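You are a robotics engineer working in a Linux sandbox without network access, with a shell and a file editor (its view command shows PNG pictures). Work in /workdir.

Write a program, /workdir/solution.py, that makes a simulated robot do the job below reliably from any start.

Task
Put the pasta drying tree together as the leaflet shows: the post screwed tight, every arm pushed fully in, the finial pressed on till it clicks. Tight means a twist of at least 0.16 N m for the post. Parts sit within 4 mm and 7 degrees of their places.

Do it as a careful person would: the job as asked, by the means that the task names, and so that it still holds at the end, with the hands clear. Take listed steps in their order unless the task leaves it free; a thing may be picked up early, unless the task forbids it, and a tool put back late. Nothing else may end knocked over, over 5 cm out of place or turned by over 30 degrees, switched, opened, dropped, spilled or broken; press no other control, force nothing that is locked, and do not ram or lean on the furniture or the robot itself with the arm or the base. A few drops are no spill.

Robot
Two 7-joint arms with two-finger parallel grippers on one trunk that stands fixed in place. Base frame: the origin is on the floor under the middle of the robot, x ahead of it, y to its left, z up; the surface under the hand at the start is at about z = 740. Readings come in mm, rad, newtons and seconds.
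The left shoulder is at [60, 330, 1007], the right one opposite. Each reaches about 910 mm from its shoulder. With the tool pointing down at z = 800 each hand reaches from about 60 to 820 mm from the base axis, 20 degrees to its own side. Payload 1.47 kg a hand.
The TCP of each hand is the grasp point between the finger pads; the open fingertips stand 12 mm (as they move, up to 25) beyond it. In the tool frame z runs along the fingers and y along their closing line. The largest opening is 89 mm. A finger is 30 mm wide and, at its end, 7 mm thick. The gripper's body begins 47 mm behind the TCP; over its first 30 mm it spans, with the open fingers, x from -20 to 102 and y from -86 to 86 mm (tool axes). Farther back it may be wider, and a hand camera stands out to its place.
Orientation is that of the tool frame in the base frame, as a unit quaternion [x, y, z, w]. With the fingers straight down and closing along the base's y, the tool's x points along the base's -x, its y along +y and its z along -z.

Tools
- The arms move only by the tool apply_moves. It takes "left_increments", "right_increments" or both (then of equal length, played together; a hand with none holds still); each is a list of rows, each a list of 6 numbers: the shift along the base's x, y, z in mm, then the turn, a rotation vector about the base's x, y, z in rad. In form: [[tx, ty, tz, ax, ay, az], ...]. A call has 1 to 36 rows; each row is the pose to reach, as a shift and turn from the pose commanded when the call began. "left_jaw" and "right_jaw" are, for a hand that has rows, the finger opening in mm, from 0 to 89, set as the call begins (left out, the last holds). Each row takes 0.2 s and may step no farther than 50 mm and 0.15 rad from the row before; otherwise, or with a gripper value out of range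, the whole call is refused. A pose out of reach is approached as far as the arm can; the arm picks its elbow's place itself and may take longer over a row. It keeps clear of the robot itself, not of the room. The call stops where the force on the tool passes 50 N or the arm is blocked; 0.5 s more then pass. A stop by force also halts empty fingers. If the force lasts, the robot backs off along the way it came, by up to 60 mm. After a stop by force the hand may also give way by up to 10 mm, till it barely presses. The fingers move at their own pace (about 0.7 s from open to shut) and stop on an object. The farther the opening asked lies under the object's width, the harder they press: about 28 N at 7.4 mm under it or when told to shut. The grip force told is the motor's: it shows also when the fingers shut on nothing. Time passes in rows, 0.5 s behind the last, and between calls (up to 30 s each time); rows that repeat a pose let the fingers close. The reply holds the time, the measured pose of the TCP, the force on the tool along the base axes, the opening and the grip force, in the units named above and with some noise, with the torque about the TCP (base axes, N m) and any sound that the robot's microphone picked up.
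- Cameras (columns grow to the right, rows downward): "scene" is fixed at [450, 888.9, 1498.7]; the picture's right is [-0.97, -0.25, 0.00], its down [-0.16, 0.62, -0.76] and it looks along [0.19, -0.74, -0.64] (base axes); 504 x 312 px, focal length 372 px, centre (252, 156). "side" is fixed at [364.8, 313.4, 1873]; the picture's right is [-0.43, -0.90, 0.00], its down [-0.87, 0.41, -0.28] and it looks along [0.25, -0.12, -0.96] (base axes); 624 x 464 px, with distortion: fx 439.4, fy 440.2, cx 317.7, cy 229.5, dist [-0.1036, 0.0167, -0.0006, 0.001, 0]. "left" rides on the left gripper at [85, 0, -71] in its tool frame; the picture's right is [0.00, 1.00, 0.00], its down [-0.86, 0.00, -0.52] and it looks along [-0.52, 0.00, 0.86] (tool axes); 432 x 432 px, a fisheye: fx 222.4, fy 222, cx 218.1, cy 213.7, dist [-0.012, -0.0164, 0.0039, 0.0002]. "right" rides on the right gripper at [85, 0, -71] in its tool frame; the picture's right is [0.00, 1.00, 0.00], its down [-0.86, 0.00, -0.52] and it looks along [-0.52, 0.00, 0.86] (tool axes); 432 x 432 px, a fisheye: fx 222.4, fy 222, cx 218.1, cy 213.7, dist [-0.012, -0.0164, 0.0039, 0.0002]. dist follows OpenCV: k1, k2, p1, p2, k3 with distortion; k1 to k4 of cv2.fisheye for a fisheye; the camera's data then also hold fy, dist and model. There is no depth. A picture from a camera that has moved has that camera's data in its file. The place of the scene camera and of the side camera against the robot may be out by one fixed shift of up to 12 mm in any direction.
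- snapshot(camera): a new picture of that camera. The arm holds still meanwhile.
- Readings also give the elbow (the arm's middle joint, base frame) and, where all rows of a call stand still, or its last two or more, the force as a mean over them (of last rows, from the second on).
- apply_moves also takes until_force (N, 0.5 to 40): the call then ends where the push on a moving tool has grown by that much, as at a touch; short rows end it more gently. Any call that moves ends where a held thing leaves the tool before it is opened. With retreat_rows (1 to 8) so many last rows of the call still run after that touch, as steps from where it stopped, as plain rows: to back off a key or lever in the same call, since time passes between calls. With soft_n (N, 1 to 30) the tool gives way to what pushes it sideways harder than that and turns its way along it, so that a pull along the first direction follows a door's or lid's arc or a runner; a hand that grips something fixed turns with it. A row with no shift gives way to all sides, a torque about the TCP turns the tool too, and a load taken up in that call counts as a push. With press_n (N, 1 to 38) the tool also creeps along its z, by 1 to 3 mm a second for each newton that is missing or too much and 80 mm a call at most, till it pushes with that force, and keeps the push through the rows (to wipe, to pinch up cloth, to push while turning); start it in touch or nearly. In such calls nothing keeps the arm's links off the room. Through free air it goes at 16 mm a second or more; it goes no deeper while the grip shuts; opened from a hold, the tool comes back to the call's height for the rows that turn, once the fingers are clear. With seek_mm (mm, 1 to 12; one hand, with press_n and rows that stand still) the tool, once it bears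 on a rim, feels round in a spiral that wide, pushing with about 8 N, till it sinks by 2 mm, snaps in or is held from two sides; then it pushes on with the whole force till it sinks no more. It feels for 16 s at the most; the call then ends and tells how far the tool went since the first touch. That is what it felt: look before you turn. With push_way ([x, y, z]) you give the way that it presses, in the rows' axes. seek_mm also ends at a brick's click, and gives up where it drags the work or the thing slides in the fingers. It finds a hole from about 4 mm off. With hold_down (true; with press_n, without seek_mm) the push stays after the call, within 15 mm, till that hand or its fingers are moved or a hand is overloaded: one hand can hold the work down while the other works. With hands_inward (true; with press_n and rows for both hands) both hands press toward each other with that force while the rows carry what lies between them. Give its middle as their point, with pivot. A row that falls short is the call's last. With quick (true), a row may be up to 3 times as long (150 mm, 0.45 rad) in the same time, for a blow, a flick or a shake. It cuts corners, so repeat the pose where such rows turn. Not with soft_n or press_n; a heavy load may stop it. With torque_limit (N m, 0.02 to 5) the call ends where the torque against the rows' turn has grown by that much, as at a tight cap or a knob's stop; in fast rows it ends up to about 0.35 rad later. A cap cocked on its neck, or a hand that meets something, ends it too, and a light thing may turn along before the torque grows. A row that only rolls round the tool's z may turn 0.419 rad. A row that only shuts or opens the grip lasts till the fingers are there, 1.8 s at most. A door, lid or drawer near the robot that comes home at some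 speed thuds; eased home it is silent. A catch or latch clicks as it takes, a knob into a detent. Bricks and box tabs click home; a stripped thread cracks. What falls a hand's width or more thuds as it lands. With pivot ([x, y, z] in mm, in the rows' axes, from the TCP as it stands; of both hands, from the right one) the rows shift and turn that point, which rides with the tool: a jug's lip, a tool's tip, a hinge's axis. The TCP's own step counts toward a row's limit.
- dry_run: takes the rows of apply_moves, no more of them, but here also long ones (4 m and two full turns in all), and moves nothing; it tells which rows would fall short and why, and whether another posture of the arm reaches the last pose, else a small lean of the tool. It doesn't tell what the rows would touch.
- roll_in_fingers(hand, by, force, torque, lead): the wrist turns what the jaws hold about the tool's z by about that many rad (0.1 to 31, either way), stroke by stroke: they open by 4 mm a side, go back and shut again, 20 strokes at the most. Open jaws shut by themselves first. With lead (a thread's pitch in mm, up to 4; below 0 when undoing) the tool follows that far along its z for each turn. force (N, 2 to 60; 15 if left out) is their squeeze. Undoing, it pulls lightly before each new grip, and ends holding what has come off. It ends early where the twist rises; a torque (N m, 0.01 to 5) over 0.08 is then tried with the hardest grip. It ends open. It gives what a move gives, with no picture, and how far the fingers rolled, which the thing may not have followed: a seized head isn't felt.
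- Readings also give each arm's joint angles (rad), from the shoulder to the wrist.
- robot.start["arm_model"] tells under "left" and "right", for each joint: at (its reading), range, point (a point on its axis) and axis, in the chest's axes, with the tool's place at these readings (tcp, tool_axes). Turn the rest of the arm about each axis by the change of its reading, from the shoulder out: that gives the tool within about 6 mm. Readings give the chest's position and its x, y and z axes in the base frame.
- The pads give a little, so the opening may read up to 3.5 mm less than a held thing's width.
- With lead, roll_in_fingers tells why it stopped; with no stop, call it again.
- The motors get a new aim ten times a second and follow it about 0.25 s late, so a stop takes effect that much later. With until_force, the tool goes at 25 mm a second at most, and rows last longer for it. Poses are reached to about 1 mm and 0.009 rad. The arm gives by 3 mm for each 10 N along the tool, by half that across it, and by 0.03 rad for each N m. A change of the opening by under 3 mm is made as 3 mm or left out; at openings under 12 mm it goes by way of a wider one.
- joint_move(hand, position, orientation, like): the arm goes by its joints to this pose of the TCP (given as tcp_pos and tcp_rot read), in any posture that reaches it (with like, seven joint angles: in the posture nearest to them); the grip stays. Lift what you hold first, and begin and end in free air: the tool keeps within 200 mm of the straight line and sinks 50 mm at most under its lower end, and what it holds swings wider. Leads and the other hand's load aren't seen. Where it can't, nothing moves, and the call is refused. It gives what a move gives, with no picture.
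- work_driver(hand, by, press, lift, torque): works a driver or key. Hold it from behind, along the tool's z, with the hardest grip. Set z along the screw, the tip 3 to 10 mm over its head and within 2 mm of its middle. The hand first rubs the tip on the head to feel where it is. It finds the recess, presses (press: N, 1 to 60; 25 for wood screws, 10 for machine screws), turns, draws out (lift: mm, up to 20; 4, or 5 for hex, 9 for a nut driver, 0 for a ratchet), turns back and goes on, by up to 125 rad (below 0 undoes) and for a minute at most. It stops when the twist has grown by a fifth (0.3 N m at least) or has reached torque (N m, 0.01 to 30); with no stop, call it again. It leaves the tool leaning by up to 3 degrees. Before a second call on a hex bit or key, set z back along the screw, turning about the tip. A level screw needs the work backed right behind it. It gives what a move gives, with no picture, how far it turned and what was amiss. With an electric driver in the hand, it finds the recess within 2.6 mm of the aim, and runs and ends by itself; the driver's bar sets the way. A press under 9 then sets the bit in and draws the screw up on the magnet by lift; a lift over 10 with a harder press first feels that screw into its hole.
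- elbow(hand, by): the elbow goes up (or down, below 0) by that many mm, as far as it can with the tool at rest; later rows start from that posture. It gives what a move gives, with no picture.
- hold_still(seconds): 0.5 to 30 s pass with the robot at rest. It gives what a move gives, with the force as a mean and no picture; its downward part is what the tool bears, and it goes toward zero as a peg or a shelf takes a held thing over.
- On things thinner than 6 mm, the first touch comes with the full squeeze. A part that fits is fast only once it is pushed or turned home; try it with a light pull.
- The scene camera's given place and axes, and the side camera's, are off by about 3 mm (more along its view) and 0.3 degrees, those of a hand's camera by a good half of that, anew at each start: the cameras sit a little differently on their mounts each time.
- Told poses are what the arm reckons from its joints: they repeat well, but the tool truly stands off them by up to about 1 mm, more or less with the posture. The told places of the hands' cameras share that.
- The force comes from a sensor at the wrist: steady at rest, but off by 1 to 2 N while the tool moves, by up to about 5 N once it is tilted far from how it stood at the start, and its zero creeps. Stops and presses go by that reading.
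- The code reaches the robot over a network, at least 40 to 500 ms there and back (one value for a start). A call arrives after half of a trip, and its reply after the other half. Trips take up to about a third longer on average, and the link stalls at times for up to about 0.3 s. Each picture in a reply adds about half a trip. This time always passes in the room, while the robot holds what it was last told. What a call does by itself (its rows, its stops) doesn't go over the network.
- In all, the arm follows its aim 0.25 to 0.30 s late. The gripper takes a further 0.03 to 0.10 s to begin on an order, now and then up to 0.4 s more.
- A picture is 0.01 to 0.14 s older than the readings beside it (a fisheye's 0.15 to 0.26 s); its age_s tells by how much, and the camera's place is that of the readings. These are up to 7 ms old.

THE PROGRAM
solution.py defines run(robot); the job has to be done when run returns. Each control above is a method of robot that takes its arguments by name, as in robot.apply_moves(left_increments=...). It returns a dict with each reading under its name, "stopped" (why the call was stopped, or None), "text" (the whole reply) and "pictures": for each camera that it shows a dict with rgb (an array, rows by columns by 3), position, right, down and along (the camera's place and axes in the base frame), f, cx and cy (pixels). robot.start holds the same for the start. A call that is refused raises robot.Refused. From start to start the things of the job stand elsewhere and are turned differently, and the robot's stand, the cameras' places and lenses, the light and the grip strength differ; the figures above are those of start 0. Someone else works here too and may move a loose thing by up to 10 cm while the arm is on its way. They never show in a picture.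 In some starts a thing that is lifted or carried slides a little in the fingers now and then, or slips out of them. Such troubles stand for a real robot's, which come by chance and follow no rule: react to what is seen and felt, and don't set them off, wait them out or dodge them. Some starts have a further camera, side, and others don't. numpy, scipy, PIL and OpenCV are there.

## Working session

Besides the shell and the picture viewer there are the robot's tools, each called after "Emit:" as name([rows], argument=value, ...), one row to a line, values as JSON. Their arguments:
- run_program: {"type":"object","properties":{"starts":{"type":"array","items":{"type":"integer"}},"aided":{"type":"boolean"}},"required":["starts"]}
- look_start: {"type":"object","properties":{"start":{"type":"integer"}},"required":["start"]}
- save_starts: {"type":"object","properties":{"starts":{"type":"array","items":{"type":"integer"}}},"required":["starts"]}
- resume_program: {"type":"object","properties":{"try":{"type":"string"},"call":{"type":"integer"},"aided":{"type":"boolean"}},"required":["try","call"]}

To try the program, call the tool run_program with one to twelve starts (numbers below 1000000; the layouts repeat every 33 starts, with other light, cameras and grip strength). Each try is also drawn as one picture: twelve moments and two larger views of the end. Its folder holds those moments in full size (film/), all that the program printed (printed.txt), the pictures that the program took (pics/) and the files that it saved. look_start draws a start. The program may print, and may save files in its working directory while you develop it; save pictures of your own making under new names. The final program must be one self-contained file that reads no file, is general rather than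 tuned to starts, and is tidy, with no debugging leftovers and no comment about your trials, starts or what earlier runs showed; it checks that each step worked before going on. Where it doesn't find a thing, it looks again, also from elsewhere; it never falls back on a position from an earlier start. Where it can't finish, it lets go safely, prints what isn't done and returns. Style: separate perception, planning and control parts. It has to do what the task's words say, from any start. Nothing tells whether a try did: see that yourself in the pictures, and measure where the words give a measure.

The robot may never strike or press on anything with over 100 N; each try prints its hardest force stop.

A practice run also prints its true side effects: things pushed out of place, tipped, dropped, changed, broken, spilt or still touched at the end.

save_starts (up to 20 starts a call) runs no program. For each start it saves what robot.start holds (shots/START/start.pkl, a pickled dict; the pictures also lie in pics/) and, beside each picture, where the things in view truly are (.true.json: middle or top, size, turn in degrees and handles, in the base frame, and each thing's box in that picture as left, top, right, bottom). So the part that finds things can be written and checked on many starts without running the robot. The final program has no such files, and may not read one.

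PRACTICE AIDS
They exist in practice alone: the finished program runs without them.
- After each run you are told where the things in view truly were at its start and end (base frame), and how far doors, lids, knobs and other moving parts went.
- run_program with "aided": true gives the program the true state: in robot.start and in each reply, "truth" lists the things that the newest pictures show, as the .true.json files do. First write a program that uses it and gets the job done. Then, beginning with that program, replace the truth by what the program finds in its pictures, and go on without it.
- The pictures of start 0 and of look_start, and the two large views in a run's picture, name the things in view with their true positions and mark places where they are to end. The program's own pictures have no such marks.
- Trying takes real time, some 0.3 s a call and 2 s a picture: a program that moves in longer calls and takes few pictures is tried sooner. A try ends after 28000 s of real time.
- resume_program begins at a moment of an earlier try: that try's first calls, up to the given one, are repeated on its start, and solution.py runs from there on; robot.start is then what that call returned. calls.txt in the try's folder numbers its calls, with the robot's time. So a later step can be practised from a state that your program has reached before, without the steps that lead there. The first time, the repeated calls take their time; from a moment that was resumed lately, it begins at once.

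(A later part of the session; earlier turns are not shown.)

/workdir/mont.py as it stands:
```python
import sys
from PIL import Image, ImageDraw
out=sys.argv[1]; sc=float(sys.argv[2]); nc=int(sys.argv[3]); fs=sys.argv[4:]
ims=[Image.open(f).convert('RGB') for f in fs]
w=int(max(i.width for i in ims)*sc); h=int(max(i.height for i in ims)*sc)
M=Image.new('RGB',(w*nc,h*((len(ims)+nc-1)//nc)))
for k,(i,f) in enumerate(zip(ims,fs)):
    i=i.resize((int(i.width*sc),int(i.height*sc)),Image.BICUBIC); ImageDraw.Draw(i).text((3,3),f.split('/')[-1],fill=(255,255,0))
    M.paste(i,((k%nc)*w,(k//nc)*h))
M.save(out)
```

```bash
cd /workdir; sed -n 1,95p runs/042_start114/log.txt | cut -c1-210; R=runs/042_start114/pics; python3 mont.py v/i114.png 0.75 5 $(ls $R/*right.png | head -12)
```

```text
[0 273]     camera [ 85.6   1.8 -67.8]
[0 273]     camera [ 85.9  -0.1 -70.5]
[0 273] == fit_arm
[1 277]   R 7 [ 566.  -308.1  928.5] F [-0.3  1.1  0.6] Tz -0.01 w 11.5  
[2 278]   L 3 [ 541.3    0.2 1076.4] F [ 0.4  0.1 -0.3] Tz 0.0 w 62.0  
[3 282]   L J [ 353.7  290.2 1145.5] F [-0.1 -0.3  0.5] Tz 0.02 w 62.0   Jerr 0.01
[4 282]   R J [ 566.  -307.7  928.6] F [-0.4  0.8  0.4] Tz -0.03 w 11.5   Jerr 0.02
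[5 286]   L J [ 543.4    1.  1082.6] F [ 0.1  0.  -0.1] Tz 0.0 w 62.0   Jerr 0.06
[6 286]   snap left
[6 286]     fit base share 1.00 moved [-0.7 -2.   0. ] turn 0.0 at [542.3  -1.  740. ] ERR [ 0.3 -1.   0. ]
[6 286]     fit head share 0.96 moved [-0.2  0.8  0. ] turn 0.0 at [542.1  -0.2 876. ] ERR [ 0.1 -0.2  0. ]
[7 287]   L 2 [ 542.6   -0.2 1082.6] F [-0.4  0.1 -0.4] Tz 0.01 w 62.0  
[8 290]   L 10 [ 542.2   -0.3 1041.9] F [ 0.3 -0.1 -0.1] Tz 0.01 w 62.0 until_=4  
[9 292]   R 7 [ 557.3 -197.1  953.9] F [-0.1  0.7  0.3] Tz 0.0 w 11.5  
[10 292]   snap right
[10 292]     fit head share 0.98 moved [0. 0. 0.] turn 0.0 at [542.1  -0.2 876. ] ERR [ 0.1 -0.2  0. ]
[10 292]     pattern 130 margin 1.17 [128.0]
[11 294]   R 7 [ 566.5 -307.3  929.1] F [-0.1  1.2  0.5] Tz 0.0 w 11.5  
[12 294]   snap left
[12 294]     fit head share 0.95 moved [-0.5  0.5  0. ] turn 0.0 at [541.6   0.4 876. ] ERR [-0.4  0.4  0. ]
[13 296]   L 2 [ 542.     0.5 1041.9] F [ 0.2 -0.1 -0.3] Tz 0.01 w 62.0  
[14 298]   L 8 [ 541.6    0.  1042.1] F [ 0.2 -0.3 -0.4] Tz 0.01 w 62.0  
[15 300]   L 1 [ 541.7    0.  1042.1] F [ 0.  -0.4 -0.4] Tz 0.01 w 41.9  
[16 303]   L 14 [ 541.8    0.2 1042.1] F [ 0.4 -0.2 -0.3] Tz 0.01 w 41.9  
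[17 304]   L 1 [ 541.8    0.1 1042.1] F [0.3 0.  2.5] Tz 0.01 w 41.9  
[18 306]   R 7 [ 555.3 -178.2  928.9] F [-0.4  0.8  1. ] Tz -0.03 w 11.5  
[19 308]   R 4 [ 552.9 -145.1  928.6] F [0.  0.8 0.6] Tz 0.01 w 11.5  
[20 308]   snap right
[20 308]     fit head share 0.98 moved [1.1 0.1 0. ] turn 0.0 at [542.7   0.4 876. ] ERR [ 0.7 -0.6  0. ]
[20 308]     fit arm share 0.00 moved [-0.1  1.3  0.1] turn 0.0 at [544.1 -31.1 911.7] ERR [ 0.3  5.1 19.5]
[20 308]     fit arm share 0.00 moved [0. 0. 0.] turn 0.0 at [544.2 -32.4 911.6] ERR [ 0.4  3.8 19.4]
[20 308]     fit arm share 0.00 moved [-0.1  0.8  6.7] turn 3.3 at [544.1 -31.6 918.3] ERR [ 0.3  4.8 21.5]
[20 308]     fit arm share 0.00 moved [-0.1  0.8  6.5] turn 3.2 at [544.1 -31.6 918. ] ERR [ 0.3  4.8 21.4]
[20 308]     fit arm share 0.00 moved [ 0.2 -1.9 -6.9] turn 3.5 at [544.5 -36.3 894.6] ERR [ 0.6  0.9 14.5]
[20 308]     fit arm share 0.00 moved [ 0.2 -1.9 -6.8] turn 3.5 at [544.5 -36.2 894.7] ERR [ 0.6  0.9 14.5]
[20 308]     fit arm share 0.00 moved [0. 0. 0.] turn 0.0 at [544.6 -37.2 891.6] ERR [ 0.7  0.3 13.8]
[20 308]     fit arm share 0.00 moved [-0.1  0.8  2.4] turn 1.3 at [544.5 -36.4 894.1] ERR [ 0.6  0.8 14.5]
[20 308]     bare head True
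[20 308]     held arm False [67.7  0.  92.1] [([550.0, -116.0, 892.0], 29)]
[20 308] >>> Setback: the arm does not sit in the fingers so that it goes into its hole.
[20 308] == take_stock
[21 309]   L 1 [ 541.4    0.4 1039.4] F [ 0.4  0.2 -0.1] Tz 0.01 w 60.1  
[22 310]   L 3 [ 541.6    0.3 1083.2] F [ 0.2  0.2 -0.3] Tz 0.0 w 60.1  
[23 313]   R 9 [ 566.1 -307.7  929.2] F [-0.5  1.2  0.2] Tz -0.03 w 11.5  
[24 316]   L J [ 353.5  290.4 1145.6] F [ 0.2 -0.3  0.2] Tz 0.03 w 60.1   Jerr 0.01
[25 316]   snap left
[26 316]   snap right
[26 316] == fit_arm
[26 316]    put_down right arm True
[27 318]   R J [ 629.6 -281.2  889.4] F [-0.7  1.1  0.9] Tz -0.08 w 11.5   Jerr 0.03
[28 319]   R 2 [ 629.6 -281.2  889.4] F [-0.8  1.1  0.6] Tz -0.1 w 11.5  
[29 325]   R 35 [ 623.9 -305.6  784.1] F [-0.7  0.8  1.4] Tz -0.08 w 11.5 until_=8 STOP stopped in row 27 (right hand): the force on the tool changed by as mu 
[30 326]   R 1 [ 623.8 -305.5  784. ] F [-0.6  1.1  0.9] Tz -0.08 w 29.4  
[31 327]   R 2 [ 622.2 -313.5  804.2] F [-0.4  1.   0.9] Tz -0.05 w 29.4  
[32 328]   R 2 [ 620.  -318.9  817.9] F [-0.4  0.9  1. ] Tz -0.05 w 29.4  
[32 328] GRASP right arm [ 631. -276.  760.] tilt 45 drop 11 sense -1 cost 0.2
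[33 334]   R J [ 616.5 -333.6  843.2] F [-0.5  0.6  0.6] Tz -0.06 w 29.4   Jerr 0.01
[34 336]   R 2 [ 618.  -328.8  828. ] F [-0.2  0.9  0.8] Tz -0.04 w 29.4  
[35 336]   snap right
[35 336]     fit arm share 0.99 moved [1.  2.1 0. ] turn 0.1 at [ 651.3 -196.3  760. ] ERR [-0.2  0.2  0. ]
[36 337]   R 2 [ 619.  -325.6  827.8] F [-0.4  0.9  0.8] Tz -0.05 w 29.4  
[37 341]   R 16 [ 623.7 -305.6  777.2] F [-0.6  0.8  0.9] Tz -0.07 w 29.4 until_=4  
[38 342]   R 1 [ 623.7 -305.7  777.3] F [-0.6  0.9  1. ] Tz -0.07 w 11.5  
[39 343]   R 2 [ 623.6 -306.5  795.6] F [-0.4  0.8  0.7] Tz -0.05 w 11.5  
[40 345]   R 4 [ 615.9 -335.   843.3] F [-0.5  0.8  0.3] Tz -0.07 w 11.5  
[41 347]   R J [ 565.7 -307.6  929. ] F [-0.5  1.   0.7] Tz -0.05 w 11.5   Jerr 0.01
[42 350]   L J [ 542.9   -0.2 1082.1] F [ 0.5  0.3 -0.4] Tz 0.01 w 60.1   Jerr 0.0
[43 350]   snap left
[43 350]     fit base share 1.00 moved [-0.3 -1.2  0. ] turn 0.0 at [542.4  -0.8 740. ] ERR [ 0.4 -0.8  0. ]
[43 350]     fit head share 0.96 moved [-0.2  1.8  0. ] turn 0.0 at [542.2   1.1 876. ] ERR [0.2 1.1 0. ]
[44 352]   L 2 [ 542.4    1.6 1082.4] F [ 0.4  0.1 -0.1] Tz 0.0 w 60.1  
[45 354]   L 10 [ 542.5    0.9 1042.2] F [ 0.6  0.  -0.5] Tz 0.01 w 60.1 until_=4  
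[46 354]   snap left
[46 354]     fit head share 0.96 moved [-0.2 -0.4  0. ] turn 0.0 at [542.    0.7 876. ] ERR [0.  0.7 0. ]
[47 356]   L 2 [ 541.4    0.4 1042.2] F [ 0.7  0.  -0.7] Tz 0.01 w 60.1  
[48 358]   L 1 [ 541.8    0.6 1042.2] F [ 0.2 -0.1 -0.1] Tz 0.01 w 41.9  
[49 358]   L 1 [ 541.7    0.6 1042.2] F [0.1 0.2 3.9] Tz 0.01 w 41.9  
[50 360]   R 7 [ 556.3 -177.3  928.5] F [0.  1.  0.4] Tz 0.02 w 11.5  
[51 362]   R 4 [ 553.  -144.9  928.7] F [-0.4  0.7  0.5] Tz -0.03 w 11.5  
[52 362]   snap right
[52 362]     fit head share 0.99 moved [0.4 0.  0. ] turn 0.0 at [542.4   0.7 876. ] ERR [0.4 0.7 0. ]
[52 362]     fit arm share 1.00 moved [ 0.  -0.7 -0.1] turn 0.0 at [544.3 -33.1 911.1] ERR [ 0.5 -0.9  0.3]
[52 362]     held arm True [67.2 -0.  91.5] [([550.0, -112.0, 911.0], 0)]
[52 362]     hole 0 turn -1.6 rise -0.4 share 1.00
[53 363]   R 2 [ 549.8 -145.3  928.9] F [-0.1  0.7  0.6] Tz -0.01 w 11.5  
[54 369]   R 29 [ 547.9 -103.4  929.2] F [-0.4 -0.6  0.6] Tz -0.01 w 11.5 until_=5 STOP stopped in row 24 (right hand): the force on the tool changed by as mu 
[54 369]     short 1.1 arm
[55 370]   R 5 [ 548.9 -102.5  929.3] F [-2.7 -7.8  2.2] Tz 0.14 w 11.5 press_=7  
[56 372]   L 2 [ 541.9    1.4 1042.7] F [1.1 1.9 0.5] Tz -0.03 w 41.9  
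[57 373]   R 5 [ 549.1 -102.2  929.2] F [-2.  -7.   1.7] Tz 0.17 w 11.5 press_=7  
[58 375]   R 1 [ 548.9 -102.8  929. ] F [-0.5  0.5  0.4] Tz -0.05 w 29.4  
[59 376]   R 3 [ 548.6 -109.9  960.9] F [0.1 0.6 0.4] Tz 0.02 w 29.4  
[60 377]   R 2 [ 550.  -115.6  962.1] F [-0.4  0.3  0.4] Tz -0.04 w 29.4  
[61 379]   R 6 [ 475.  -186.4  976.3] F [-0.2  0.8  0.7] Tz 0.0 w 29.4  
[62 379]   snap right
```

View /workdir/v/i114.png

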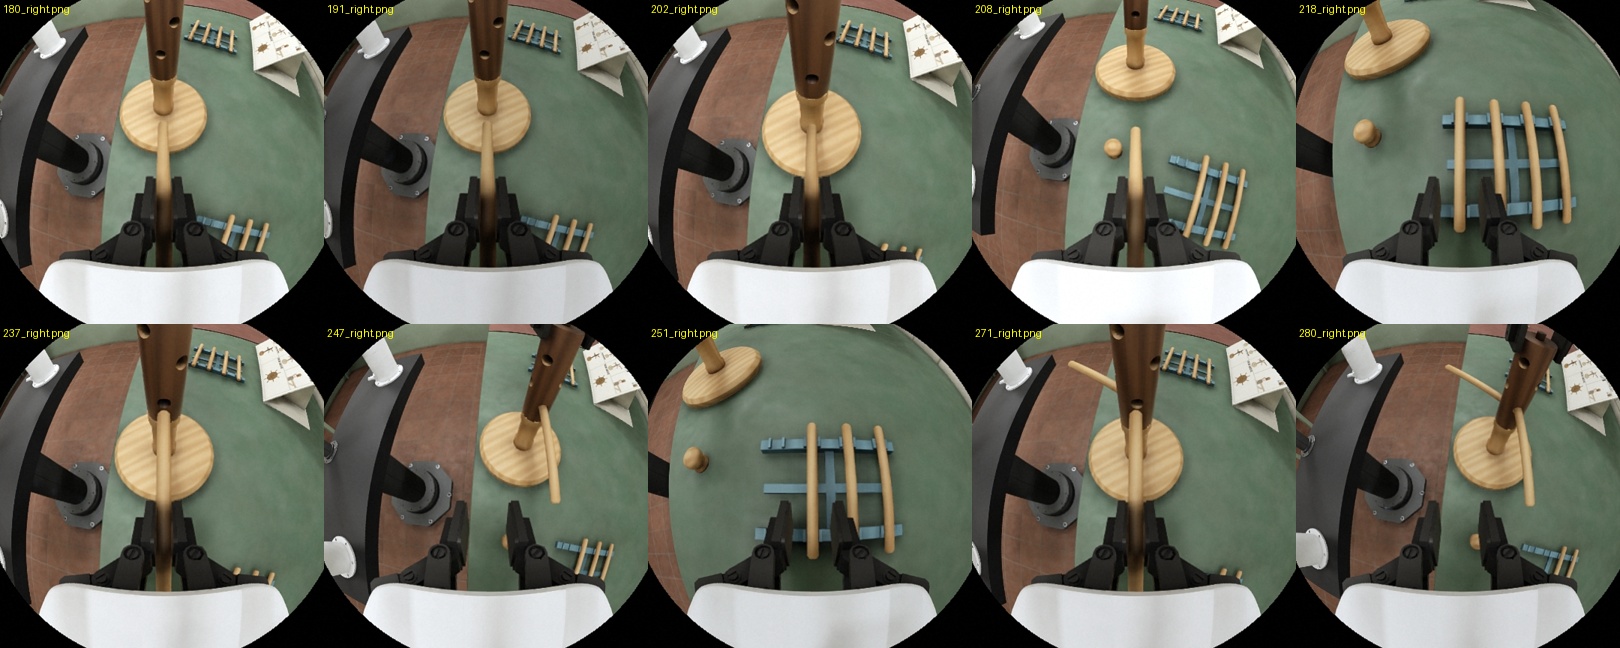

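```bash
cd /workdir; ls; ls dev; cat build.sh; cat dev/hooks.py; wc -l src/*.py
```

```text
__pycache__
build.sh
dev
exp
mk.sh
mont.py
pics
runs
shots
solution.py
src
src_v1
start0
summ.py
t1.py
t2.py
t3.py
v
colstat.py
common.py
dbg_set.py
dbg_travel.py
dbg_way.py
dbg_way2.py
dump_held.py
ed.py
from114
g2.py
g_held.py
g_look.py
g_there.py
grab.py
grab2.py
held
heldset.py
holes.py
hooks.py
hooks_039.py
layouts.pkl
lk.py
mklay.py
mock.py
prof.py
rec.py
replay.py
show.py
slips.py
solution_038.py
src_035
src_037
src_038
stress_a.json
stress_pin.json
t_040.py
t_balls.py
t_bind.py
t_cal.py
t_creep.py
t_end.py
t_end2.py
t_fin.py
t_fin2.py
t_fin3.py
t_find.py
t_fit.py
t_head.py
t_head2.py
t_head3.py
t_held.py
t_held2.py
t_held3.py
t_hole.py
t_hole2.py
t_look.py
t_look2.py
t_look3.py
t_look4.py
t_mount.py
t_mount2.py
t_mount3.py
t_mount4.py
t_mount5.py
t_near.py
t_near2.py
t_near3.py
t_reach.py
t_ref.py
t_ref2.py
t_routes.py
t_sag.py
t_sag0.py
t_sag1.py
t_sag2.py
t_slips.py
t_stud.py
t_there.py
t_tq.py
th.py
verdict.py
#!/bin/sh
# ./build.sh -> clean solution.py ; ./build.sh dev -> with logging hooks
cd /workdir; cat src/[a-e]_*.py > solution.py
[ "$1" = dev ] && printf '\n\nexec(compile(open("/workdir/dev/hooks.py").read(), "hooks.py", "exec"))\n' >> solution.py
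python3 -m py_compile solution.py && wc -l solution.py
# dev hooks: log, record, replay.  /workdir/dev/resume.json = {"try":..., "call":...} replays that try's replies first
import pickle as _pk, json as _js, os as _os, time as _tm, traceback as _tb, functools as _ft
np.set_printoptions(precision=1, suppress=True, linewidth=220)
_T={}; _N=[0]; _clock=[0]
import builtins as _bi
_LOG=[None]
def _L(*a):
    if _LOG[0] is None: _LOG[0]=open(_T.get('logfile','log.txt'),'w')
    _bi.print(f'[{_N[0]} {_clock[0]:.0f}]',*a,flush=True,file=_LOG[0])
def print(*a,**k):
    _L('>>>',*a)
    if not str(a[0]).startswith('Arm '): _bi.print(*a,**k)
class _Rec:
    def __init__(s,robot,replay=None,upto=None):
        s.r=robot; s.old=[]; s.f=open('rec.pkl','wb') if robot else None
        s.Refused=robot.Refused if robot else type('Refused',(Exception,),{})
        if replay:
            with open(f'/workdir/runs/{replay}/rec.pkl','rb') as f:
                try:
                    while True: s.old.append(_pk.load(f))
                except EOFError: pass
            s.start=s.old.pop(0)
            if upto is not None: s.old=[o for o in s.old if o[3]<=upto]
        else: s.start=robot.start
        if s.f: _pk.dump(s.start,s.f)
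        s.note(s.start)
    def note(s,r):
        _clock[0]=r.get('clock',_clock[0])
        if r.get('truth'): _T['all']=r['truth']
    def __getattr__(s,name):
        def call(**k):
            if s.old:
                n0,k0,r,_N[0]=s.old.pop(0)
                if n0!=name: raise SystemExit(f'replay diverged at {_N[0]}: {n0} vs {name}')
            elif s.r is None: raise SystemExit('replay ended')
            else:
                try: r=getattr(s.r,name)(**k); _N[0]+=1
                except s.Refused as e: r=str(e)
            if s.f: _pk.dump((name,k,r,_N[0]),s.f); s.f.flush()
            if isinstance(r,str): _L('REFUSED',name,r,{a:np.array(b) for a,b in k.items() if 'incr' not in a}); raise s.Refused(r)
            s.note(r)
            h=k.get('hand') or k.get('camera') or ('left' if 'left_increments' in k else 'right')
            if name=='snapshot': _L('  snap',h); _T['pic']=r['pictures'][h]
            else: _L(' ',h[0].upper(),'J' if name=='joint_move' else len(k[h+'_increments']),np.array(r[h+'_tcp_pos']),'F',np.array(r[h+'_contact_force']),'Tz',r[h+'_ft_torque'][2],'w',r[h+'_gripper_width'],*[f'{a[:6]}={b}' for a,b in k.items() if a in('until_force','press_n','seek_mm','torque_limit')],'STOP '+r['stopped'][:70] if r['stopped'] else '','HEARD '+str(r['heard']) if r.get('heard') else '',
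                *(['Jerr',np.abs(np.array(r[h+'_joint angles'])-k['like']).max().round(2)] if name=='joint_move' else []))
            return r
        return call
_NAME={'base':'round tree base','post':'post','head':'drilled head','finial':'ball finial','arm':'dowel arm'}
def _err(shape,pose):
    c=pose.point(19 if shape is BASE else shape.length/2); C=[np.array(t['centre']) for t in _T.get('all',[]) if t['name']==_NAME[shape.name]]
    return '' if not C else 'ERR '+str(min((c-x for x in C),key=length))
def _wrap(owner,name,after):
    f=owner[name] if isinstance(owner,dict) else getattr(owner,name)
    def g(*a,**k):
        r=f(*a,**k); after(r,*a,**k); return r
    owner.__setitem__(name,g) if isinstance(owner,dict) else setattr(owner,name,staticmethod(g) if isinstance(owner.__dict__[name],staticmethod) else g)
_quiet=[0]
def _fp(r,views,shape,pose,ways,pivot=None,span=None):
    if _T.get('show'): _T['show'](_N[0],views,shape,pose,r)
    if not _quiet[0]: _L('    fit',shape.name,'share %.2f'%r[1],'moved',r[0].foot-pose.foot,'turn %.1f'%np.degrees(length(r[0].axis-pose.axis)),'at',r[0].foot,_err(shape,r[0]))
_wrap(globals(),'fit_part',_fp)
_find=find_parts
def find_parts(views,shape,spots,height,lying,count=1):
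    _quiet[0]+=1; r=_find(views,shape,spots,height,lying,count); _quiet[0]-=1
    _L('    find',shape.name,round(height),*[f'| {s:.2f} {p.point(shape.length/2)[:2]} {_err(shape,p)}' for s,p in r]); return r
_wrap(globals(),'fit_hole',lambda r,v,p,k,h:_L('    hole',k,'turn %.1f rise %.1f share %.2f'%(np.degrees(r[0]-h),r[1],r[2])))
_wrap(globals(),'find_hole_pattern',lambda r,*a:_L('    pattern %.0f margin %.2f'%(np.degrees(r[0]),r[1]),[t['yaw']+180 for t in _T.get('all',[]) if 'head' in t['name']]))
_wrap(globals(),'find_camera_place',lambda r,*a:_L('    camera',r))
_wrap(globals(),'find_table_edges',lambda r,*a:_L('    edges',np.array(r)))
_wrap(globals(),'find_leaflet',lambda r,*a:_L('    leaflet',r))
_wrap(globals(),'find_arm_pattern',lambda r,v,w:_L('    armpattern %.0f was %.0f'%(np.degrees(r[0]),np.degrees(w.hole_heading)%360),r[1]))
_wrap(globals(),'plan_site',lambda r,w,s:_L('site',w.base.pose.foot,'->',r[0],[p.shape.name for p in r[1]],r[2]))
_wrap(Eyes,'locate_arm',lambda r,s,v,a:_L('    arm',a.hole,r and round(a.stands_out(r),1)))
_wrap(Eyes,'survey',lambda r,s,v:_L('    survey',{a.hole:round(float(p),1) for a,p in r.items()},_err(BASE,s.world.base.pose)))
_wrap(Eyes,'triangulate',lambda r,s,v,p:_L('    triangulated',p.shape.name,p.middle,p.pose.axis*100,_err(p.shape,p.pose)))
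_wrap(Job,'touch_top',lambda r,*a:_L('    proud',r))
_wrap(Job,'push_in',lambda r,h,*a:_L('    short %.1f'%r,h.part.shape.name))
def _before(owner,name,say):
    f=getattr(owner,name)
    def g(*a,**k): _L(*say(*a,**k)); return f(*a,**k)
    setattr(owner,name,g)
_before(Job,'close_on',lambda s,g,drag=None:('GRASP',g.hand.side,g.part.shape.name,g.part.middle,'tilt',g.hold.tilt,'drop',g.hold.drop,'sense',g.hold.sense,'cost %.1f'%g.cost))
for _n in('take_stock','stand_post','screw_post','fit_head','fit_arm','push_arm','fit_finial','press_finial','look_over','inspect','finish','tighten','shift'): _before(Job,_n,lambda s,*a,_n=_n,**k:('==',_n))
if _os.path.exists('/workdir/dev/stress.json') and not _T.get('replay'):
    _SP=_js.load(open('/workdir/dev/stress.json')); _SC=Counter(); _SK={}
    _take=Job.take
    def _take2(s,g):
        n=g.part.shape.name; _SC[n]+=1; _SK.clear()
        if _SC[n] in _SP.get(n,{}).get('pin',[]): _SK['pin']=s.world
        if _SC[n] in _SP.get(n,{}).get('carries',[]):
            _SK['left']=int(np.random.default_rng(int(abs(g.part.middle[0])*10)).integers(*_SP[n]['calls']))
        return _take(s,g)
    Job.take=_take2
    _hcall=Hand.call
    def _hcall2(s,control,**k):
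        r=_hcall(s,control,**k)
        if s.part and control!='snapshot' and 'pin' in _SK and _SK['pin'].base.pose is not None:
            f=s.held_pose.foot; d=length((f-_SK['pin'].base.pose.foot)[:2]); sh=s.part.shape
            if (d<12 if sh is DOWEL else d<1.5 and f[2]<{POST:BASE_TOP,HEAD:SHOULDER,FINIAL:HEAD_TOP}[sh]+60): _SK['left']=1
        if s.part and control!='snapshot' and 'left' in _SK:
            _SK['left']-=1
            if _SK['left']<=0:
                _SK.clear(); _L('!!! test drop',s.part.shape.name); _bi.print('(test drop)')
                for jaw in (min(s.width+22,89),0): _hcall(s,'apply_moves',**{s.side+'_increments':[[0.]*6]*2,s.side+'_jaw':float(jaw)})
        return r
    Hand.call=_hcall2
_run=run
def _from114(robot):
    d=_pk.load(open('/workdir/shots/114/start.pkl','rb')); rec=_Rec(robot); rec.start={**d,**robot.start,'pictures':d['pictures']}
    job=Job(rec); w=job.world; L,R=job.hands
    for h in job.hands: h.camera_place=find_camera_place([(d['pictures'][h.side],Rotation.from_quat(d[h.side+'_tcp_rot']).as_matrix(),np.array(d[h.side+'_tcp_pos']),88.7)])
    w.front,w.wall,w.slope,w.leaflet=432.,1140.,0.,(np.array([844.,390,740]),-0.227)
    w.post.state=w.head.state='fitted'; w.place_tree(np.array([543.,1,740])); w.finial.pose=Pose(np.array([519.,-209,740]),UP)
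    for a,(x,y,t) in zip(w.arms,[(631,-276,-104),(673,-286,-104),(716,-297,-104),(759,-307,-104),(619,356,-103),(662,346,-103),(705,335,-103),(748,325,-103)]):
        ax=level(np.radians(t)); job.eyes.note(a,Pose(np.array([x,y,760.])-80*ax,ax))
    job.room_known=job.tight=True
    R.part,R.width,R.in_hand=w.arms[0],12,tip_first(DOWEL,Hold(ARM_GRIP,12,28,45,11,-1).in_hand()); R.part.state='held'
    R.way_out=[(R.rotation,R.position-110*level(heading_of(R.rotation[:,2]))-25*UP)]; L.way_out=[(L.rotation,L.position+35*UP)]
    left=job.steps_left
    job.steps_left=lambda:[] if len(w.fitted_arms())>=2 and not job.proud else left()
    if _os.path.exists('/workdir/dev/blind'):
        m=job.eyes.measure_held_arm; job.eyes.measure_held_arm=lambda *a,**k:m(*a,**k) or True
    try: job.work()
    finally: job.finish()
_wrap(Eyes,'measure_held_arm',lambda r,s,h,*a,**k:_L('    held arm',r,h.in_hand.foot,[(t['centre'],t['tilt']) for t in _T.get('all',[]) if t['name']=='dowel arm' and length(np.array(t['centre'])-h.position)<70]))
_wrap(globals(),'shows_bare_head',lambda r,*a:_L('    bare head',r))
_before(Job,'put_down',lambda s,h,*a,**k:('   put_down',h.side,h.part and h.part.shape.name,h.sags))
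def run(robot):
    if _os.path.exists('/workdir/dev/from114'): return _from114(robot)
    cfg=_js.load(open('/workdir/dev/resume.json')) if 'arm_model' not in robot.start else {}
    _run(_Rec(robot,cfg.get('try'),cfg.get('call')))
   356 src/a_model.py
   777 src/b_perception.py
   568 src/c_planning.py
   175 src/d_control.py
   754 src/e_task.py
  2630 total
```

```bash
cd /workdir; touch dev/blind; ./build.sh dev; diff <(cat dev/src_038/[a-e]_*.py) <(cat src/[a-e]_*.py)
```

```text
2633 solution.py
173a174
> VIEWING_GAP = 12.0                                  # between a held arm and its hole, while both are measured
850a852,857
> def shows_bare_head(view, pose, gap):
>     """Whether the head shows where an arm should hide it, whose tip stands this far before its hole."""
>     dark, seen = view.read("dark", view.project(pose.point(np.arange(max(6, gap + 2), 26) - gap)))
>     return dark[seen].sum() > 4
> 
> 
1047,1049c1054,1065
<         """Measure a held arm's tip. One picture cannot tell a sag from a slide, unless a touch has told the slide."""
<         before, spreads = hand.in_hand, (0.3, 1.0, 0.06) if touched else (2.5, 0.3, 0.006)
<         for sag in (0, 0.09, 0.18) if touched else (0,):
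---
>         """Measure the tip of an arm that is held before its hole; tells whether it is about where it should be.
> 
>         One picture cannot tell a sag from a slide, so a sag is only allowed for once a touch has told the slide.
>         """
>         def fits(*spreads):
>             return (self.fit_held(hand, self.apart([view], hand.part), DOWEL, spreads, 30)
>                     or self.fit_held(hand, [view], LIT_DOWEL, spreads, 30))
> 
>         before = hand.in_hand
>         if not touched and fits(2.5, 0.3, 0.006):
>             return True
>         for sag in (0, 0.09, 0.18):
1051,1053c1067,1069
<             if (self.fit_held(hand, self.apart([view], hand.part), DOWEL, spreads, 30)
<                     or self.fit_held(hand, [view], LIT_DOWEL, spreads, 30)):
<                 return
---
>             if fits(0.3, 1.0, 0.06):
>                 hand.in_hand = hand.in_hand if touched else before
>                 return True
1054a1071
>         return not shows_bare_head(view, hand.held_pose, VIEWING_GAP)
1586c1603,1607
<         """Down with a held part to this pose, over a pin that long, and away from it with open jaws."""
---
>         """Down with a held part to this pose, over a pin that long, and away from it with open jaws.
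> 
>         An arm that sags comes from higher up and from beyond its tip, so that the rest turns it level again.
>         """
>         slant, hover = (UP - 0.25 * pose.axis, 112) if hand.sags else (UP, depth + 28)
1591c1612
<         tracks = np.hstack([way_down(positions, UP, self.world.loose_top() - pose.foot[2], depth + 28),
---
>         tracks = np.hstack([way_down(positions, slant, self.world.loose_top() - pose.foot[2], hover),
1696a1718
>         self.sags = False           # whether that part is an arm that may have swung down between the pads
1723,1724c1745,1747
<         balls = hand_balls(self.opening)
<         return np.vstack([balls, part_balls(self.part.shape, self.in_hand)]) if self.part else balls
---
>         poses = [self.in_hand] if self.part else []
>         poses += [pose.turned(-sag * Y, ARM_GRIP) for pose in poses for sag in (0.5, 1.0) if self.sags]
>         return np.vstack([hand_balls(self.opening)] + [part_balls(self.part.shape, pose) for pose in poses])
1823c1846
<         width, self.width, self.part = self.width, None, None
---
>         width, self.width, self.part, self.sags = self.width, None, None, False
2075c2098
<             hand.feel(path.positions[GOAL] - 6 * UP, 3, (0, 12))
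---
>             hand.feel(path.positions[GOAL] - 6 * UP, 8 if hand.sags else 3, (0, 12))
2337,2339c2360,2367
<         if pose is None and self.eyes.is_gone([view], arm) and not self.eyes.sees_in_hole(view, arm):
<             self.world.arms_doubted = True
<             raise Setback("an arm does not show in its hole")
---
>         if pose is None and not self.eyes.sees_in_hole(view, arm):
>             if shows_bare_head(view, arm.pose, -HOLE_DEPTH):
>                 arm.lose()
>                 self.proud = [other for other in self.proud if other is not arm]
>                 raise Setback("an arm has not stayed in its hole")
>             if self.eyes.is_gone([view], arm):
>                 self.world.arms_doubted = True
>                 raise Setback("an arm does not show in its hole")
2348c2376
<                     self.station = planner.station(hand, hand.in_hand, holes)
---
>                     self.station = None if hand.sags else planner.station(hand, hand.in_hand, holes)
2434a2463
>         If that fails, or its tip is far from where it should be, it has to be laid down and taken anew.
2436c2465
<         world, eyes = self.world, self.eyes
---
>         world, eyes, as_taken = self.world, self.eyes, hand.in_hand
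2445c2474
<                 hand.move(*stand_off(12), pace=0.4)
---
>                 hand.move(*stand_off(VIEWING_GAP), pace=0.4)
2448c2477,2478
<                 eyes.measure_held_arm(hand, view, touched=attempt > 0)
---
>                 if not eyes.measure_held_arm(hand, view, touched=attempt > 0):
>                     break
2460,2461c2490,2492
<             hand.way_out[1:] = [stand_off(12)]
<         raise Setback("the arm does not go into its hole")
---
>             hand.way_out[1:] = [stand_off(VIEWING_GAP)]
>         hand.in_hand, hand.sags = as_taken, True
>         raise Setback("the arm does not sit in the fingers so that it goes into its hole")
```

```bash
cd /workdir; cat src/e_task.py | sed -n 1,420p
```

```text
# =============================================================================
# The job
# =============================================================================

TIGHT, TIGHTENING = 0.22, 0.34      # N m: the least twist to accept, and the twist to go for
WHOLE_THREAD = 2 * np.pi * (THREAD_TURNS + 0.3)
VIEWPOINTS = np.array([(600, 430, 1150), (600, -430, 1150), (650, 120, 1230), (650, -120, 1230),
                       (330, 60, 1230), (330, 500, 1100), (330, -500, 1100)], float)
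STANDING_OUT = (2.3, 3.0, 3.5)      # how far an arm may stand out before it is given a first, second and third push
GOLDEN_ANGLE = np.pi * (3 - np.sqrt(5))


class Job:
    """The leaflet's steps in their order: post, head, arms from low to high, finial."""

    def __init__(self, robot):
        readings = dict(robot.start)
        self.robot, self.world = robot, World()
        self.hands = left, right = [Hand(robot, side, readings) for side in SIDES]
        left.other, right.other = right, left
        self.eyes = Eyes(robot, self.hands, self.world)
        self.planner = Planner(self.world)
        self.room_known = self.tight = self.clicked = self.checked = False
        self.to_turn = WHOLE_THREAD     # what the post still has to be turned, at the most
        self.proud = []                 # fitted arms that stand out and are to be pushed
        self.stuck = []                 # those that still stand out after their last push
        self.pushes = Counter()
        self.station = None

    # ---- the order of work --------------------------------------------------

    def steps_left(self):
        world = self.world
        arms = len(world.fitted_arms())
        steps = [("the post is not on the base", self.stand_post, world.post.state == "fitted"),
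                 ("the post is not screwed tight", self.screw_post, self.tight),
                 ("the head is not on the post", self.fit_head, world.head.state == "fitted"),
                 ("it is not clear which arms are in", self.look_over, not world.arms_doubted),
                 ("an arm is not pushed fully in", self.push_arm, not self.proud),
                 (f"only {arms} of {len(world.arms)} arms are in", self.fit_arm, arms == len(world.arms)),
                 ("the arms have not been looked over", self.look_over, self.checked),
                 ("the finial is not on the head", self.fit_finial, world.finial.state == "fitted"),
                 ("the finial has not clicked", self.press_finial, self.clicked)]
        return [(lack, step) for lack, step, done in steps if not done]

    def work(self):
        in_a_row = in_all = 0
        while self.steps_left() and in_a_row < 10 and in_all < 40:
            try:
                if in_a_row or not self.room_known:
                    self.take_stock(put_down=in_a_row % 2 == 0)
                self.steps_left()[0][1]()
                in_a_row = 0
            except Setback as setback:
                print(f"Setback: {setback}.")
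                if isinstance(setback, Slip):
                    self.world.catch(setback.part, setback.place)
                in_a_row, in_all = in_a_row + 1, in_all + 1

    def finish(self):
        """Leave nothing in the hands, take them away, and say how far the job got."""
        actions = Hand.withdraw, partial(self.put_down, for_good=True), self.park
        for action, _, hand in itertools.product(actions, range(2), self.hands):
            try:
                action(hand)
            except Setback as setback:
                print(f"While clearing up: {setback}.")
        lacks = [lack for lack, _ in self.steps_left()]
        lacks += [f"arm {arm.hole + 1} does not go fully in" for arm in self.stuck if arm.state == "fitted"]
        print("Not done: " + "; ".join(lacks) + "." if lacks else "The tree is put together.")

    # ---- getting about and looking ------------------------------------------

    def travel(self, hand, joints):
        hand.withdraw()
        if not hand.other.stays and joints is not hand.lookout:
            self.park(hand.other)
        route = self.planner.travel(hand, joints)
        if route is None:
            raise Setback(f"the {hand.side} arm has no clear way")
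        for posture in route:
            hand.go_by_joints(posture)

    def park(self, hand):
        hand.withdraw()
        if not hand.parked:
            self.travel(hand, hand.lookout)

    def go_to(self, hand, path, what):
        """Bring a hand to where a path begins."""
        if path is None:
            raise Setback(f"the {hand.side} hand has no way to {what}")
        self.travel(hand, path.first)

    def way_over_tree(self, height, tilts=(0.0,)):
        """The hand that comes down best on the tree to this height, and its path."""
        self.require(self.world.base)
        for hand in self.hands:
            self.put_down(hand)
        ways = [(path.cost + 4 * tilt, hand, path) for hand in self.hands for tilt in tilts
                if (path := self.planner.way_from_above(hand, height, tilt=tilt))]
        if not ways:
            raise Setback("no hand gets over the tree")
        return min(ways, key=lambda way: way[0])[1:]

    def come_over_tree(self, hand, path):
        """Go to where a path down on the tree begins and centre there; returns where it then ends."""
        world, planned = self.world, self.world.base.pose.foot
        self.travel(hand, path.first)
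        hand.set_jaw(62)
        view = self.eyes.hand_view(hand)
        self.eyes.follow(view, world.base)
        if world.head.state == "fitted":
            self.eyes.measure_head(view, [3 * X, 3 * Y])
        positions = path.positions + world.base.pose.foot - planned
        hand.move(path.rotation, positions[STAGE])
        hand.way_out = [hand.aim]
        return positions[GOAL]

    def take_stock(self, put_down):
        """Take the empty hands back and see where everything is, from more places if need be."""
        world, self.station = self.world, None
        for hand in self.hands:
            hand.withdraw()
        for hand in sorted(self.hands, key=lambda hand: self.planner.travel(hand, hand.lookout) is None):
            if not hand.part:
                self.park(hand)
        if self.room_known:
            views = [self.eyes.hand_view(hand) for hand in self.hands]
        else:
            views, self.room_known = self.eyes.learn_room(), True
        self.eyes.confirm(views)
        lost = [part for part in world.kit if part.pose is None]
        if not any(self.eyes.search(views) for views in itertools.chain([views], self.further_views())):
            for part in world.kit:
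                part.astray |= part.pose is None
        if world.fitted_arms() and world.base.pose is not None:
            self.eyes.measure_arms(views)
        for part in lost:
            if part.astray and part.pose is not None and part is not world.base and part.state == "loose":
                self.inspect(part)
        for hand in self.hands if put_down else ():
            self.put_down(hand)

    def look_from(self, *spots):
        """Views down from these spots, by a hand that gets to all of them; none if there is no such hand."""
        for hand in sorted(self.hands, key=lambda hand: (hand.stays, length(hand.arm.shoulder - spots[0]))):
            if all(paths := [self.planner.way_to_view(hand, spot) for spot in spots]):
                views = []
                for path in paths:
                    self.travel(hand, path.first)
                    views.append(self.eyes.hand_view(hand))
                return views
        return []

    def further_views(self):
        for camera in ("scene", "side"):
            if camera in self.robot.start["pictures"]:
                yield [self.eyes.fixed_view(camera)]
        yield from filter(None, map(self.look_from, VIEWPOINTS))

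    def inspect(self, part):
        """Look from two sides at a part that has gone astray, for it may lie on something."""
        across = Y if part.pose.upright else unit(np.cross(UP, part.pose.axis))
        for height in (190, 280, 460):
            over = at_height(part.middle, TABLE + height)
            if views := self.look_from(over + 0.29 * height * across, over - 0.29 * height * across):
                return self.eyes.triangulate(views, part)

    @staticmethod
    def require(part):
        if part.pose is None:
            raise Setback(f"the {part.shape.name} cannot be found")

    # ---- handling parts -----------------------------------------------------

    def close_on(self, grasp, drag=None):
        """Come down on a loose part, measuring it on the way, and shut the jaws on it."""
        hand, part, hold, path = grasp.hand, grasp.part, grasp.hold, grasp.path
        self.planner.tries[hand, part, hold] += 1
        self.travel(hand, path.first)
        hand.set_jaw(hold.opening)
        for place in (STAGE, HOVER) if length(path.positions[HOVER] - hand.position) > 35 else (HOVER,):
            if place == HOVER:
                hand.advance(path.rotation, path.positions[HOVER])
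            self.eyes.follow(self.eyes.hand_view(hand), part)
            path = self.planner.way_to_take(hand, part, hold, drag, only=path.index)
            if path is None or length(turn_vector(path.rotation @ hand.rotation.T)) > 0.4:
                raise Setback(f"the {part.shape.name} has to be taken in another way")
        hand.move(path.rotation, path.positions[HOVER])
        hand.way_out.append(hand.aim)
        goal = path.positions[GOAL]
        if hand.feel(goal, 4, (0, 4)) and length(hand.position - goal) > 3:
            part.doubted = True
            raise Setback(f"the fingers touched something on their way to the {part.shape.name}")
        hand.grip(hold.width, part.shape.name)

    def take(self, grasp):
        hand, part = grasp.hand, grasp.part
        self.close_on(grasp)
        hand.in_hand = tip_first(part.shape, grasp.hold.centred(part.pose.seen_from(hand.rotation, hand.position)))
        hand.part, part.state, part.astray = part, "held", False
        hand.way_out[1:] = [(hand.aim[0], hand.aim[1] + 18 * UP)]
        hand.withdraw()

    @staticmethod
    def leave(hand, pose, state, path):
        """Open the jaws and go away from a part that has been put in its place."""
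        hand.part.pose, hand.part.state = pose, state
        hand.way_out = [(hand.aim[0], hand.position + spot - path.positions[GOAL])
                        for spot in path.positions[:GOAL:-1]]
        hand.release()
        hand.withdraw()

    def put_down(self, hand, keep_clear=None, for_good=False):
        """Put what the hand carries in a free place."""
        if hand.part:
            keep_clear = keep_clear or self.tree_disc()
            path, pose = self.planner.way_to_rest(hand, hand.part, hand.in_hand, keep_clear, for_good)
            self.go_to(hand, path, f"a free place for the {hand.part.shape.name}")
            hand.advance(path.rotation, path.positions[HOVER])
            hand.feel(path.positions[GOAL] - 6 * UP, 8 if hand.sags else 3, (0, 12))
            self.leave(hand, pose, "loose", path)

    def tree_disc(self):
        base = self.world.base.pose
        return [] if base is None else [at_height(base.foot, BASE.radius + 70)]

    def shift(self, parts, keep_clear):
        """Move one of these loose parts out of these discs (x, y, radius), to where it can be taken for fitting."""
        planner, hands = self.planner, [hand for hand in self.hands if not hand.part]
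        for part in parts:
            if grasp := planner.grasp(part, "shift", hands,
                                      lambda hand, in_hand: planner.way_to_rest(hand, part, in_hand, keep_clear)[0]):
                self.take(grasp)
                return self.put_down(grasp.hand, keep_clear)
        raise Setback(f"the {parts[0].shape.name} is out of reach")

    def fetch(self, part, onward):
        """Get a part into a hand, held so that onward(hand, in_hand) finds a way; returns the hand."""
        self.require(part)
        for hand in self.hands:
            if hand.part is part and onward(hand, hand.in_hand):
                return hand
            self.put_down(hand)
        toppled = part.shape is FINIAL and not part.pose.upright        # it is stood up first, for a true hold
        grasp = None if toppled else self.planner.grasp(part, "fit", self.hands, onward)
        if grasp is None:
            self.shift([part], self.tree_disc())
            grasp = self.planner.grasp(part, "fit", self.hands, onward)
        if grasp is None:
            raise Setback(f"the {part.shape.name} cannot be brought to its place")
        self.take(grasp)
        return grasp.hand

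    def bring_over(self, part, height, depth):
        """Bring a part over a pin this long on the tree's axis; returns the hand and its path."""
        world = self.world

        def way(hand, in_hand):
            return self.planner.way_to_set(hand, part.shape, in_hand, Pose(world.on_axis(height), UP), depth)

        self.require(world.base)
        hand = self.fetch(part, way)
        path = way(hand, hand.in_hand)
        self.go_to(hand, path, "the top of the tree")
        self.eyes.follow(self.eyes.hand_view(hand), world.base)
        hand.move(*tool_pose(hand.in_hand, Pose(world.on_axis(hand.held_pose.foot[2]), UP), hand.aim[0][:, 1]))
        hand.way_out = [hand.aim]
        return hand, path

    def hover(self, hand, foot):
        """Hold the carried part upright with its foot here, and see how it sits; returns the view."""
        hand.move(*tool_pose(hand.in_hand, Pose(foot, UP), hand.aim[0][:, 1]))
        view = self.eyes.hand_view(hand)
        self.eyes.measure_held(hand, view)
        return view

    @staticmethod
    def push_in(hand, seat, depth, force):
        """Slide the held part along its axis into a seat this deep; returns how far short it stops."""
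        rotation, position = tool_pose(hand.in_hand, seat, hand.aim[0][:, 1])
        hand.move(rotation, position + max(hand.short_of(seat), depth + 4) * seat.axis)
        hand.feel(position - 8 * seat.axis, force, (0, 12), (depth + 4, depth + 13))
        return hand.short_of(seat)

    def find_pin(self, hand, height, depth, spacing, count):
        """Lower the held part over a pin, at spots ever farther from the measured one; tells whether it went on.

        A touch above the pin's top means that the part has slid down in the fingers; the search then starts over.
        """
        index = 0
        for _ in range(count):
            spot = self.world.on_axis(height) + spacing * np.sqrt(index) * level(GOLDEN_ANGLE * index)
            short = self.push_in(hand, Pose(spot, UP), depth, 4)
            if short < -3.5:
                raise Setback(f"the {hand.part.shape.name} has gone down beside its pin")
            if short < depth - 4:
                self.world.place_tree(spot)
                return True
            index += 1
            if short > depth + 1.5:
                hand.in_hand, index = hand.in_hand.shifted((depth - short) * hand.in_hand.axis), 0
            hand.shift(11 * UP)
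        return False

    def stack(self, part, height, depth):
        """Set a part over a pin this long on the tree's axis; returns the hand and its path."""
        world = self.world
        hand, path = self.bring_over(part, height, depth)
        for spacing in (1.0, 1.3, 1.8):
            self.eyes.follow(self.hover(hand, world.on_axis(height + depth + 28)), world.base)
            if self.find_pin(hand, height, depth, spacing, 10):
                return hand, path
        raise Setback(f"the {part.shape.name} does not go onto its pin")

    @staticmethod
    def touch_top(hand, goal):
        """Feel down with shut fingers; returns how far over the goal they touch, or None."""
        hand.set_jaw(0)
        return hand.position[2] - goal[2] if hand.feel(goal - 5 * UP, 3, (0, 18)) else None

    # ---- the base and the post ----------------------------------------------

    def place_base(self):
        """Slide the base by its stud to where both hands reach over it."""
        world = self.world
        for _ in range(5):
            self.require(world.base)
            site, blockers, usable = plan_site(world, np.array([hand.arm.shoulder for hand in self.hands]))
            drag = site - world.base.pose.foot
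            if not usable:
                raise Setback("there is no place for the base that both hands reach")
            if length(drag) < 1:
                return
            for hand in self.hands:
                self.put_down(hand)
            if blockers:
                track = np.linspace(world.base.pose.foot, site, 8)
                self.shift(blockers, [at_height(spot, BASE.radius + 50) for spot in track])
                continue
            grasp = self.planner.grasp(world.base, "shift", self.hands, drag=drag)
            if grasp is None:
                raise Setback("the base is out of reach")
            hand = grasp.hand
            self.close_on(grasp, drag)
            start = hand.position
            try:
                hand.move(hand.aim[0], hand.aim[1] + site - world.base.pose.foot, pace=0.3)
            finally:
                moved = hand.position - start
                hand.way_out = [(rotation, position + moved) for rotation, position in hand.way_out[:1]]
                world.place_tree(world.base.pose.foot + moved)
            hand.withdraw()
            self.eyes.follow(self.eyes.hand_view(hand), world.base)
        raise Setback("the base does not come to a good place")

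    def stand_post(self):
        world = self.world
        self.place_base()
        hand, path = self.stack(world.post, BASE_TOP + THREAD_LENGTH, STUD_LENGTH - THREAD_LENGTH)
        self.leave(hand, Pose(world.on_axis(BASE_TOP + THREAD_LENGTH), UP), "fitted", path)
        self.to_turn = WHOLE_THREAD

    def screw_post(self):
        """Run the post down its thread, then tighten it while the other hand holds the base down."""
        world = self.world
        hand, path = self.way_over_tree(SHOULDER + 10)
        goal = self.come_over_tree(hand, path)
        try:
            if hand.feel(goal, 5):
                raise Setback("the fingers touched something on their way to the post")
            self.run_down(hand)
            world.place_tree(hand.position)
            self.tighten(hand)
        finally:
            hand.way_out = [(hand.aim[0], at_height(hand.position, path.positions[STAGE, 2]))]
        hand.withdraw()
        hand.way_out = [hand.aim]
        proud = self.touch_top(hand, world.on_axis(SHOULDER + TENON_LENGTH + fingertip(0)))
        hand.withdraw()
        if proud is None or proud > THREAD_LENGTH / 2:
            self.to_turn = WHOLE_THREAD
            raise Setback("the post is not down on the base")
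        self.tight = True

    def grip_post(self, hand):
        try:
            hand.grip(2 * POST.radius, "post")
        except Setback:
            if hand.opening < 15:
                self.world.post.lose()
            raise

    def run_down(self, hand):
        """Turn the post in long strokes. The base is free and turns along once the post is down."""
        while self.to_turn > 0:
            hand.roll(hand.roll_room(1))
            self.grip_post(hand)
            hand.shift(-UP)
            stroke = hand.roll_room(-1)
            if hand.roll(-stroke):
                raise Setback("the post does not turn")
            self.to_turn -= stroke
            hand.release()

    def tighten(self, hand):
        helper = hand.other
        away = heading_of(hand.position - helper.arm.shoulder)
        hand.roll(np.clip((away + 0.3 - heading_of(hand.rotation[:, 0])) % (2 * np.pi), 0.9, hand.roll_room(1)))
        hand.busy = True
        path = self.planner.way_to_brace(helper)
        helper.set_jaw(0)
        self.go_to(helper, path, "the rim of the base")
        helper.advance(path.rotation, path.positions[HOVER])
        if not helper.feel(path.positions[GOAL] - 8 * UP, 3, (0, 10)):
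            raise Setback("the base is not felt under the fingers")
        helper.press(-UP, 15, hold_down=True)
        for _ in range(9):
            start = hand.rotation
```

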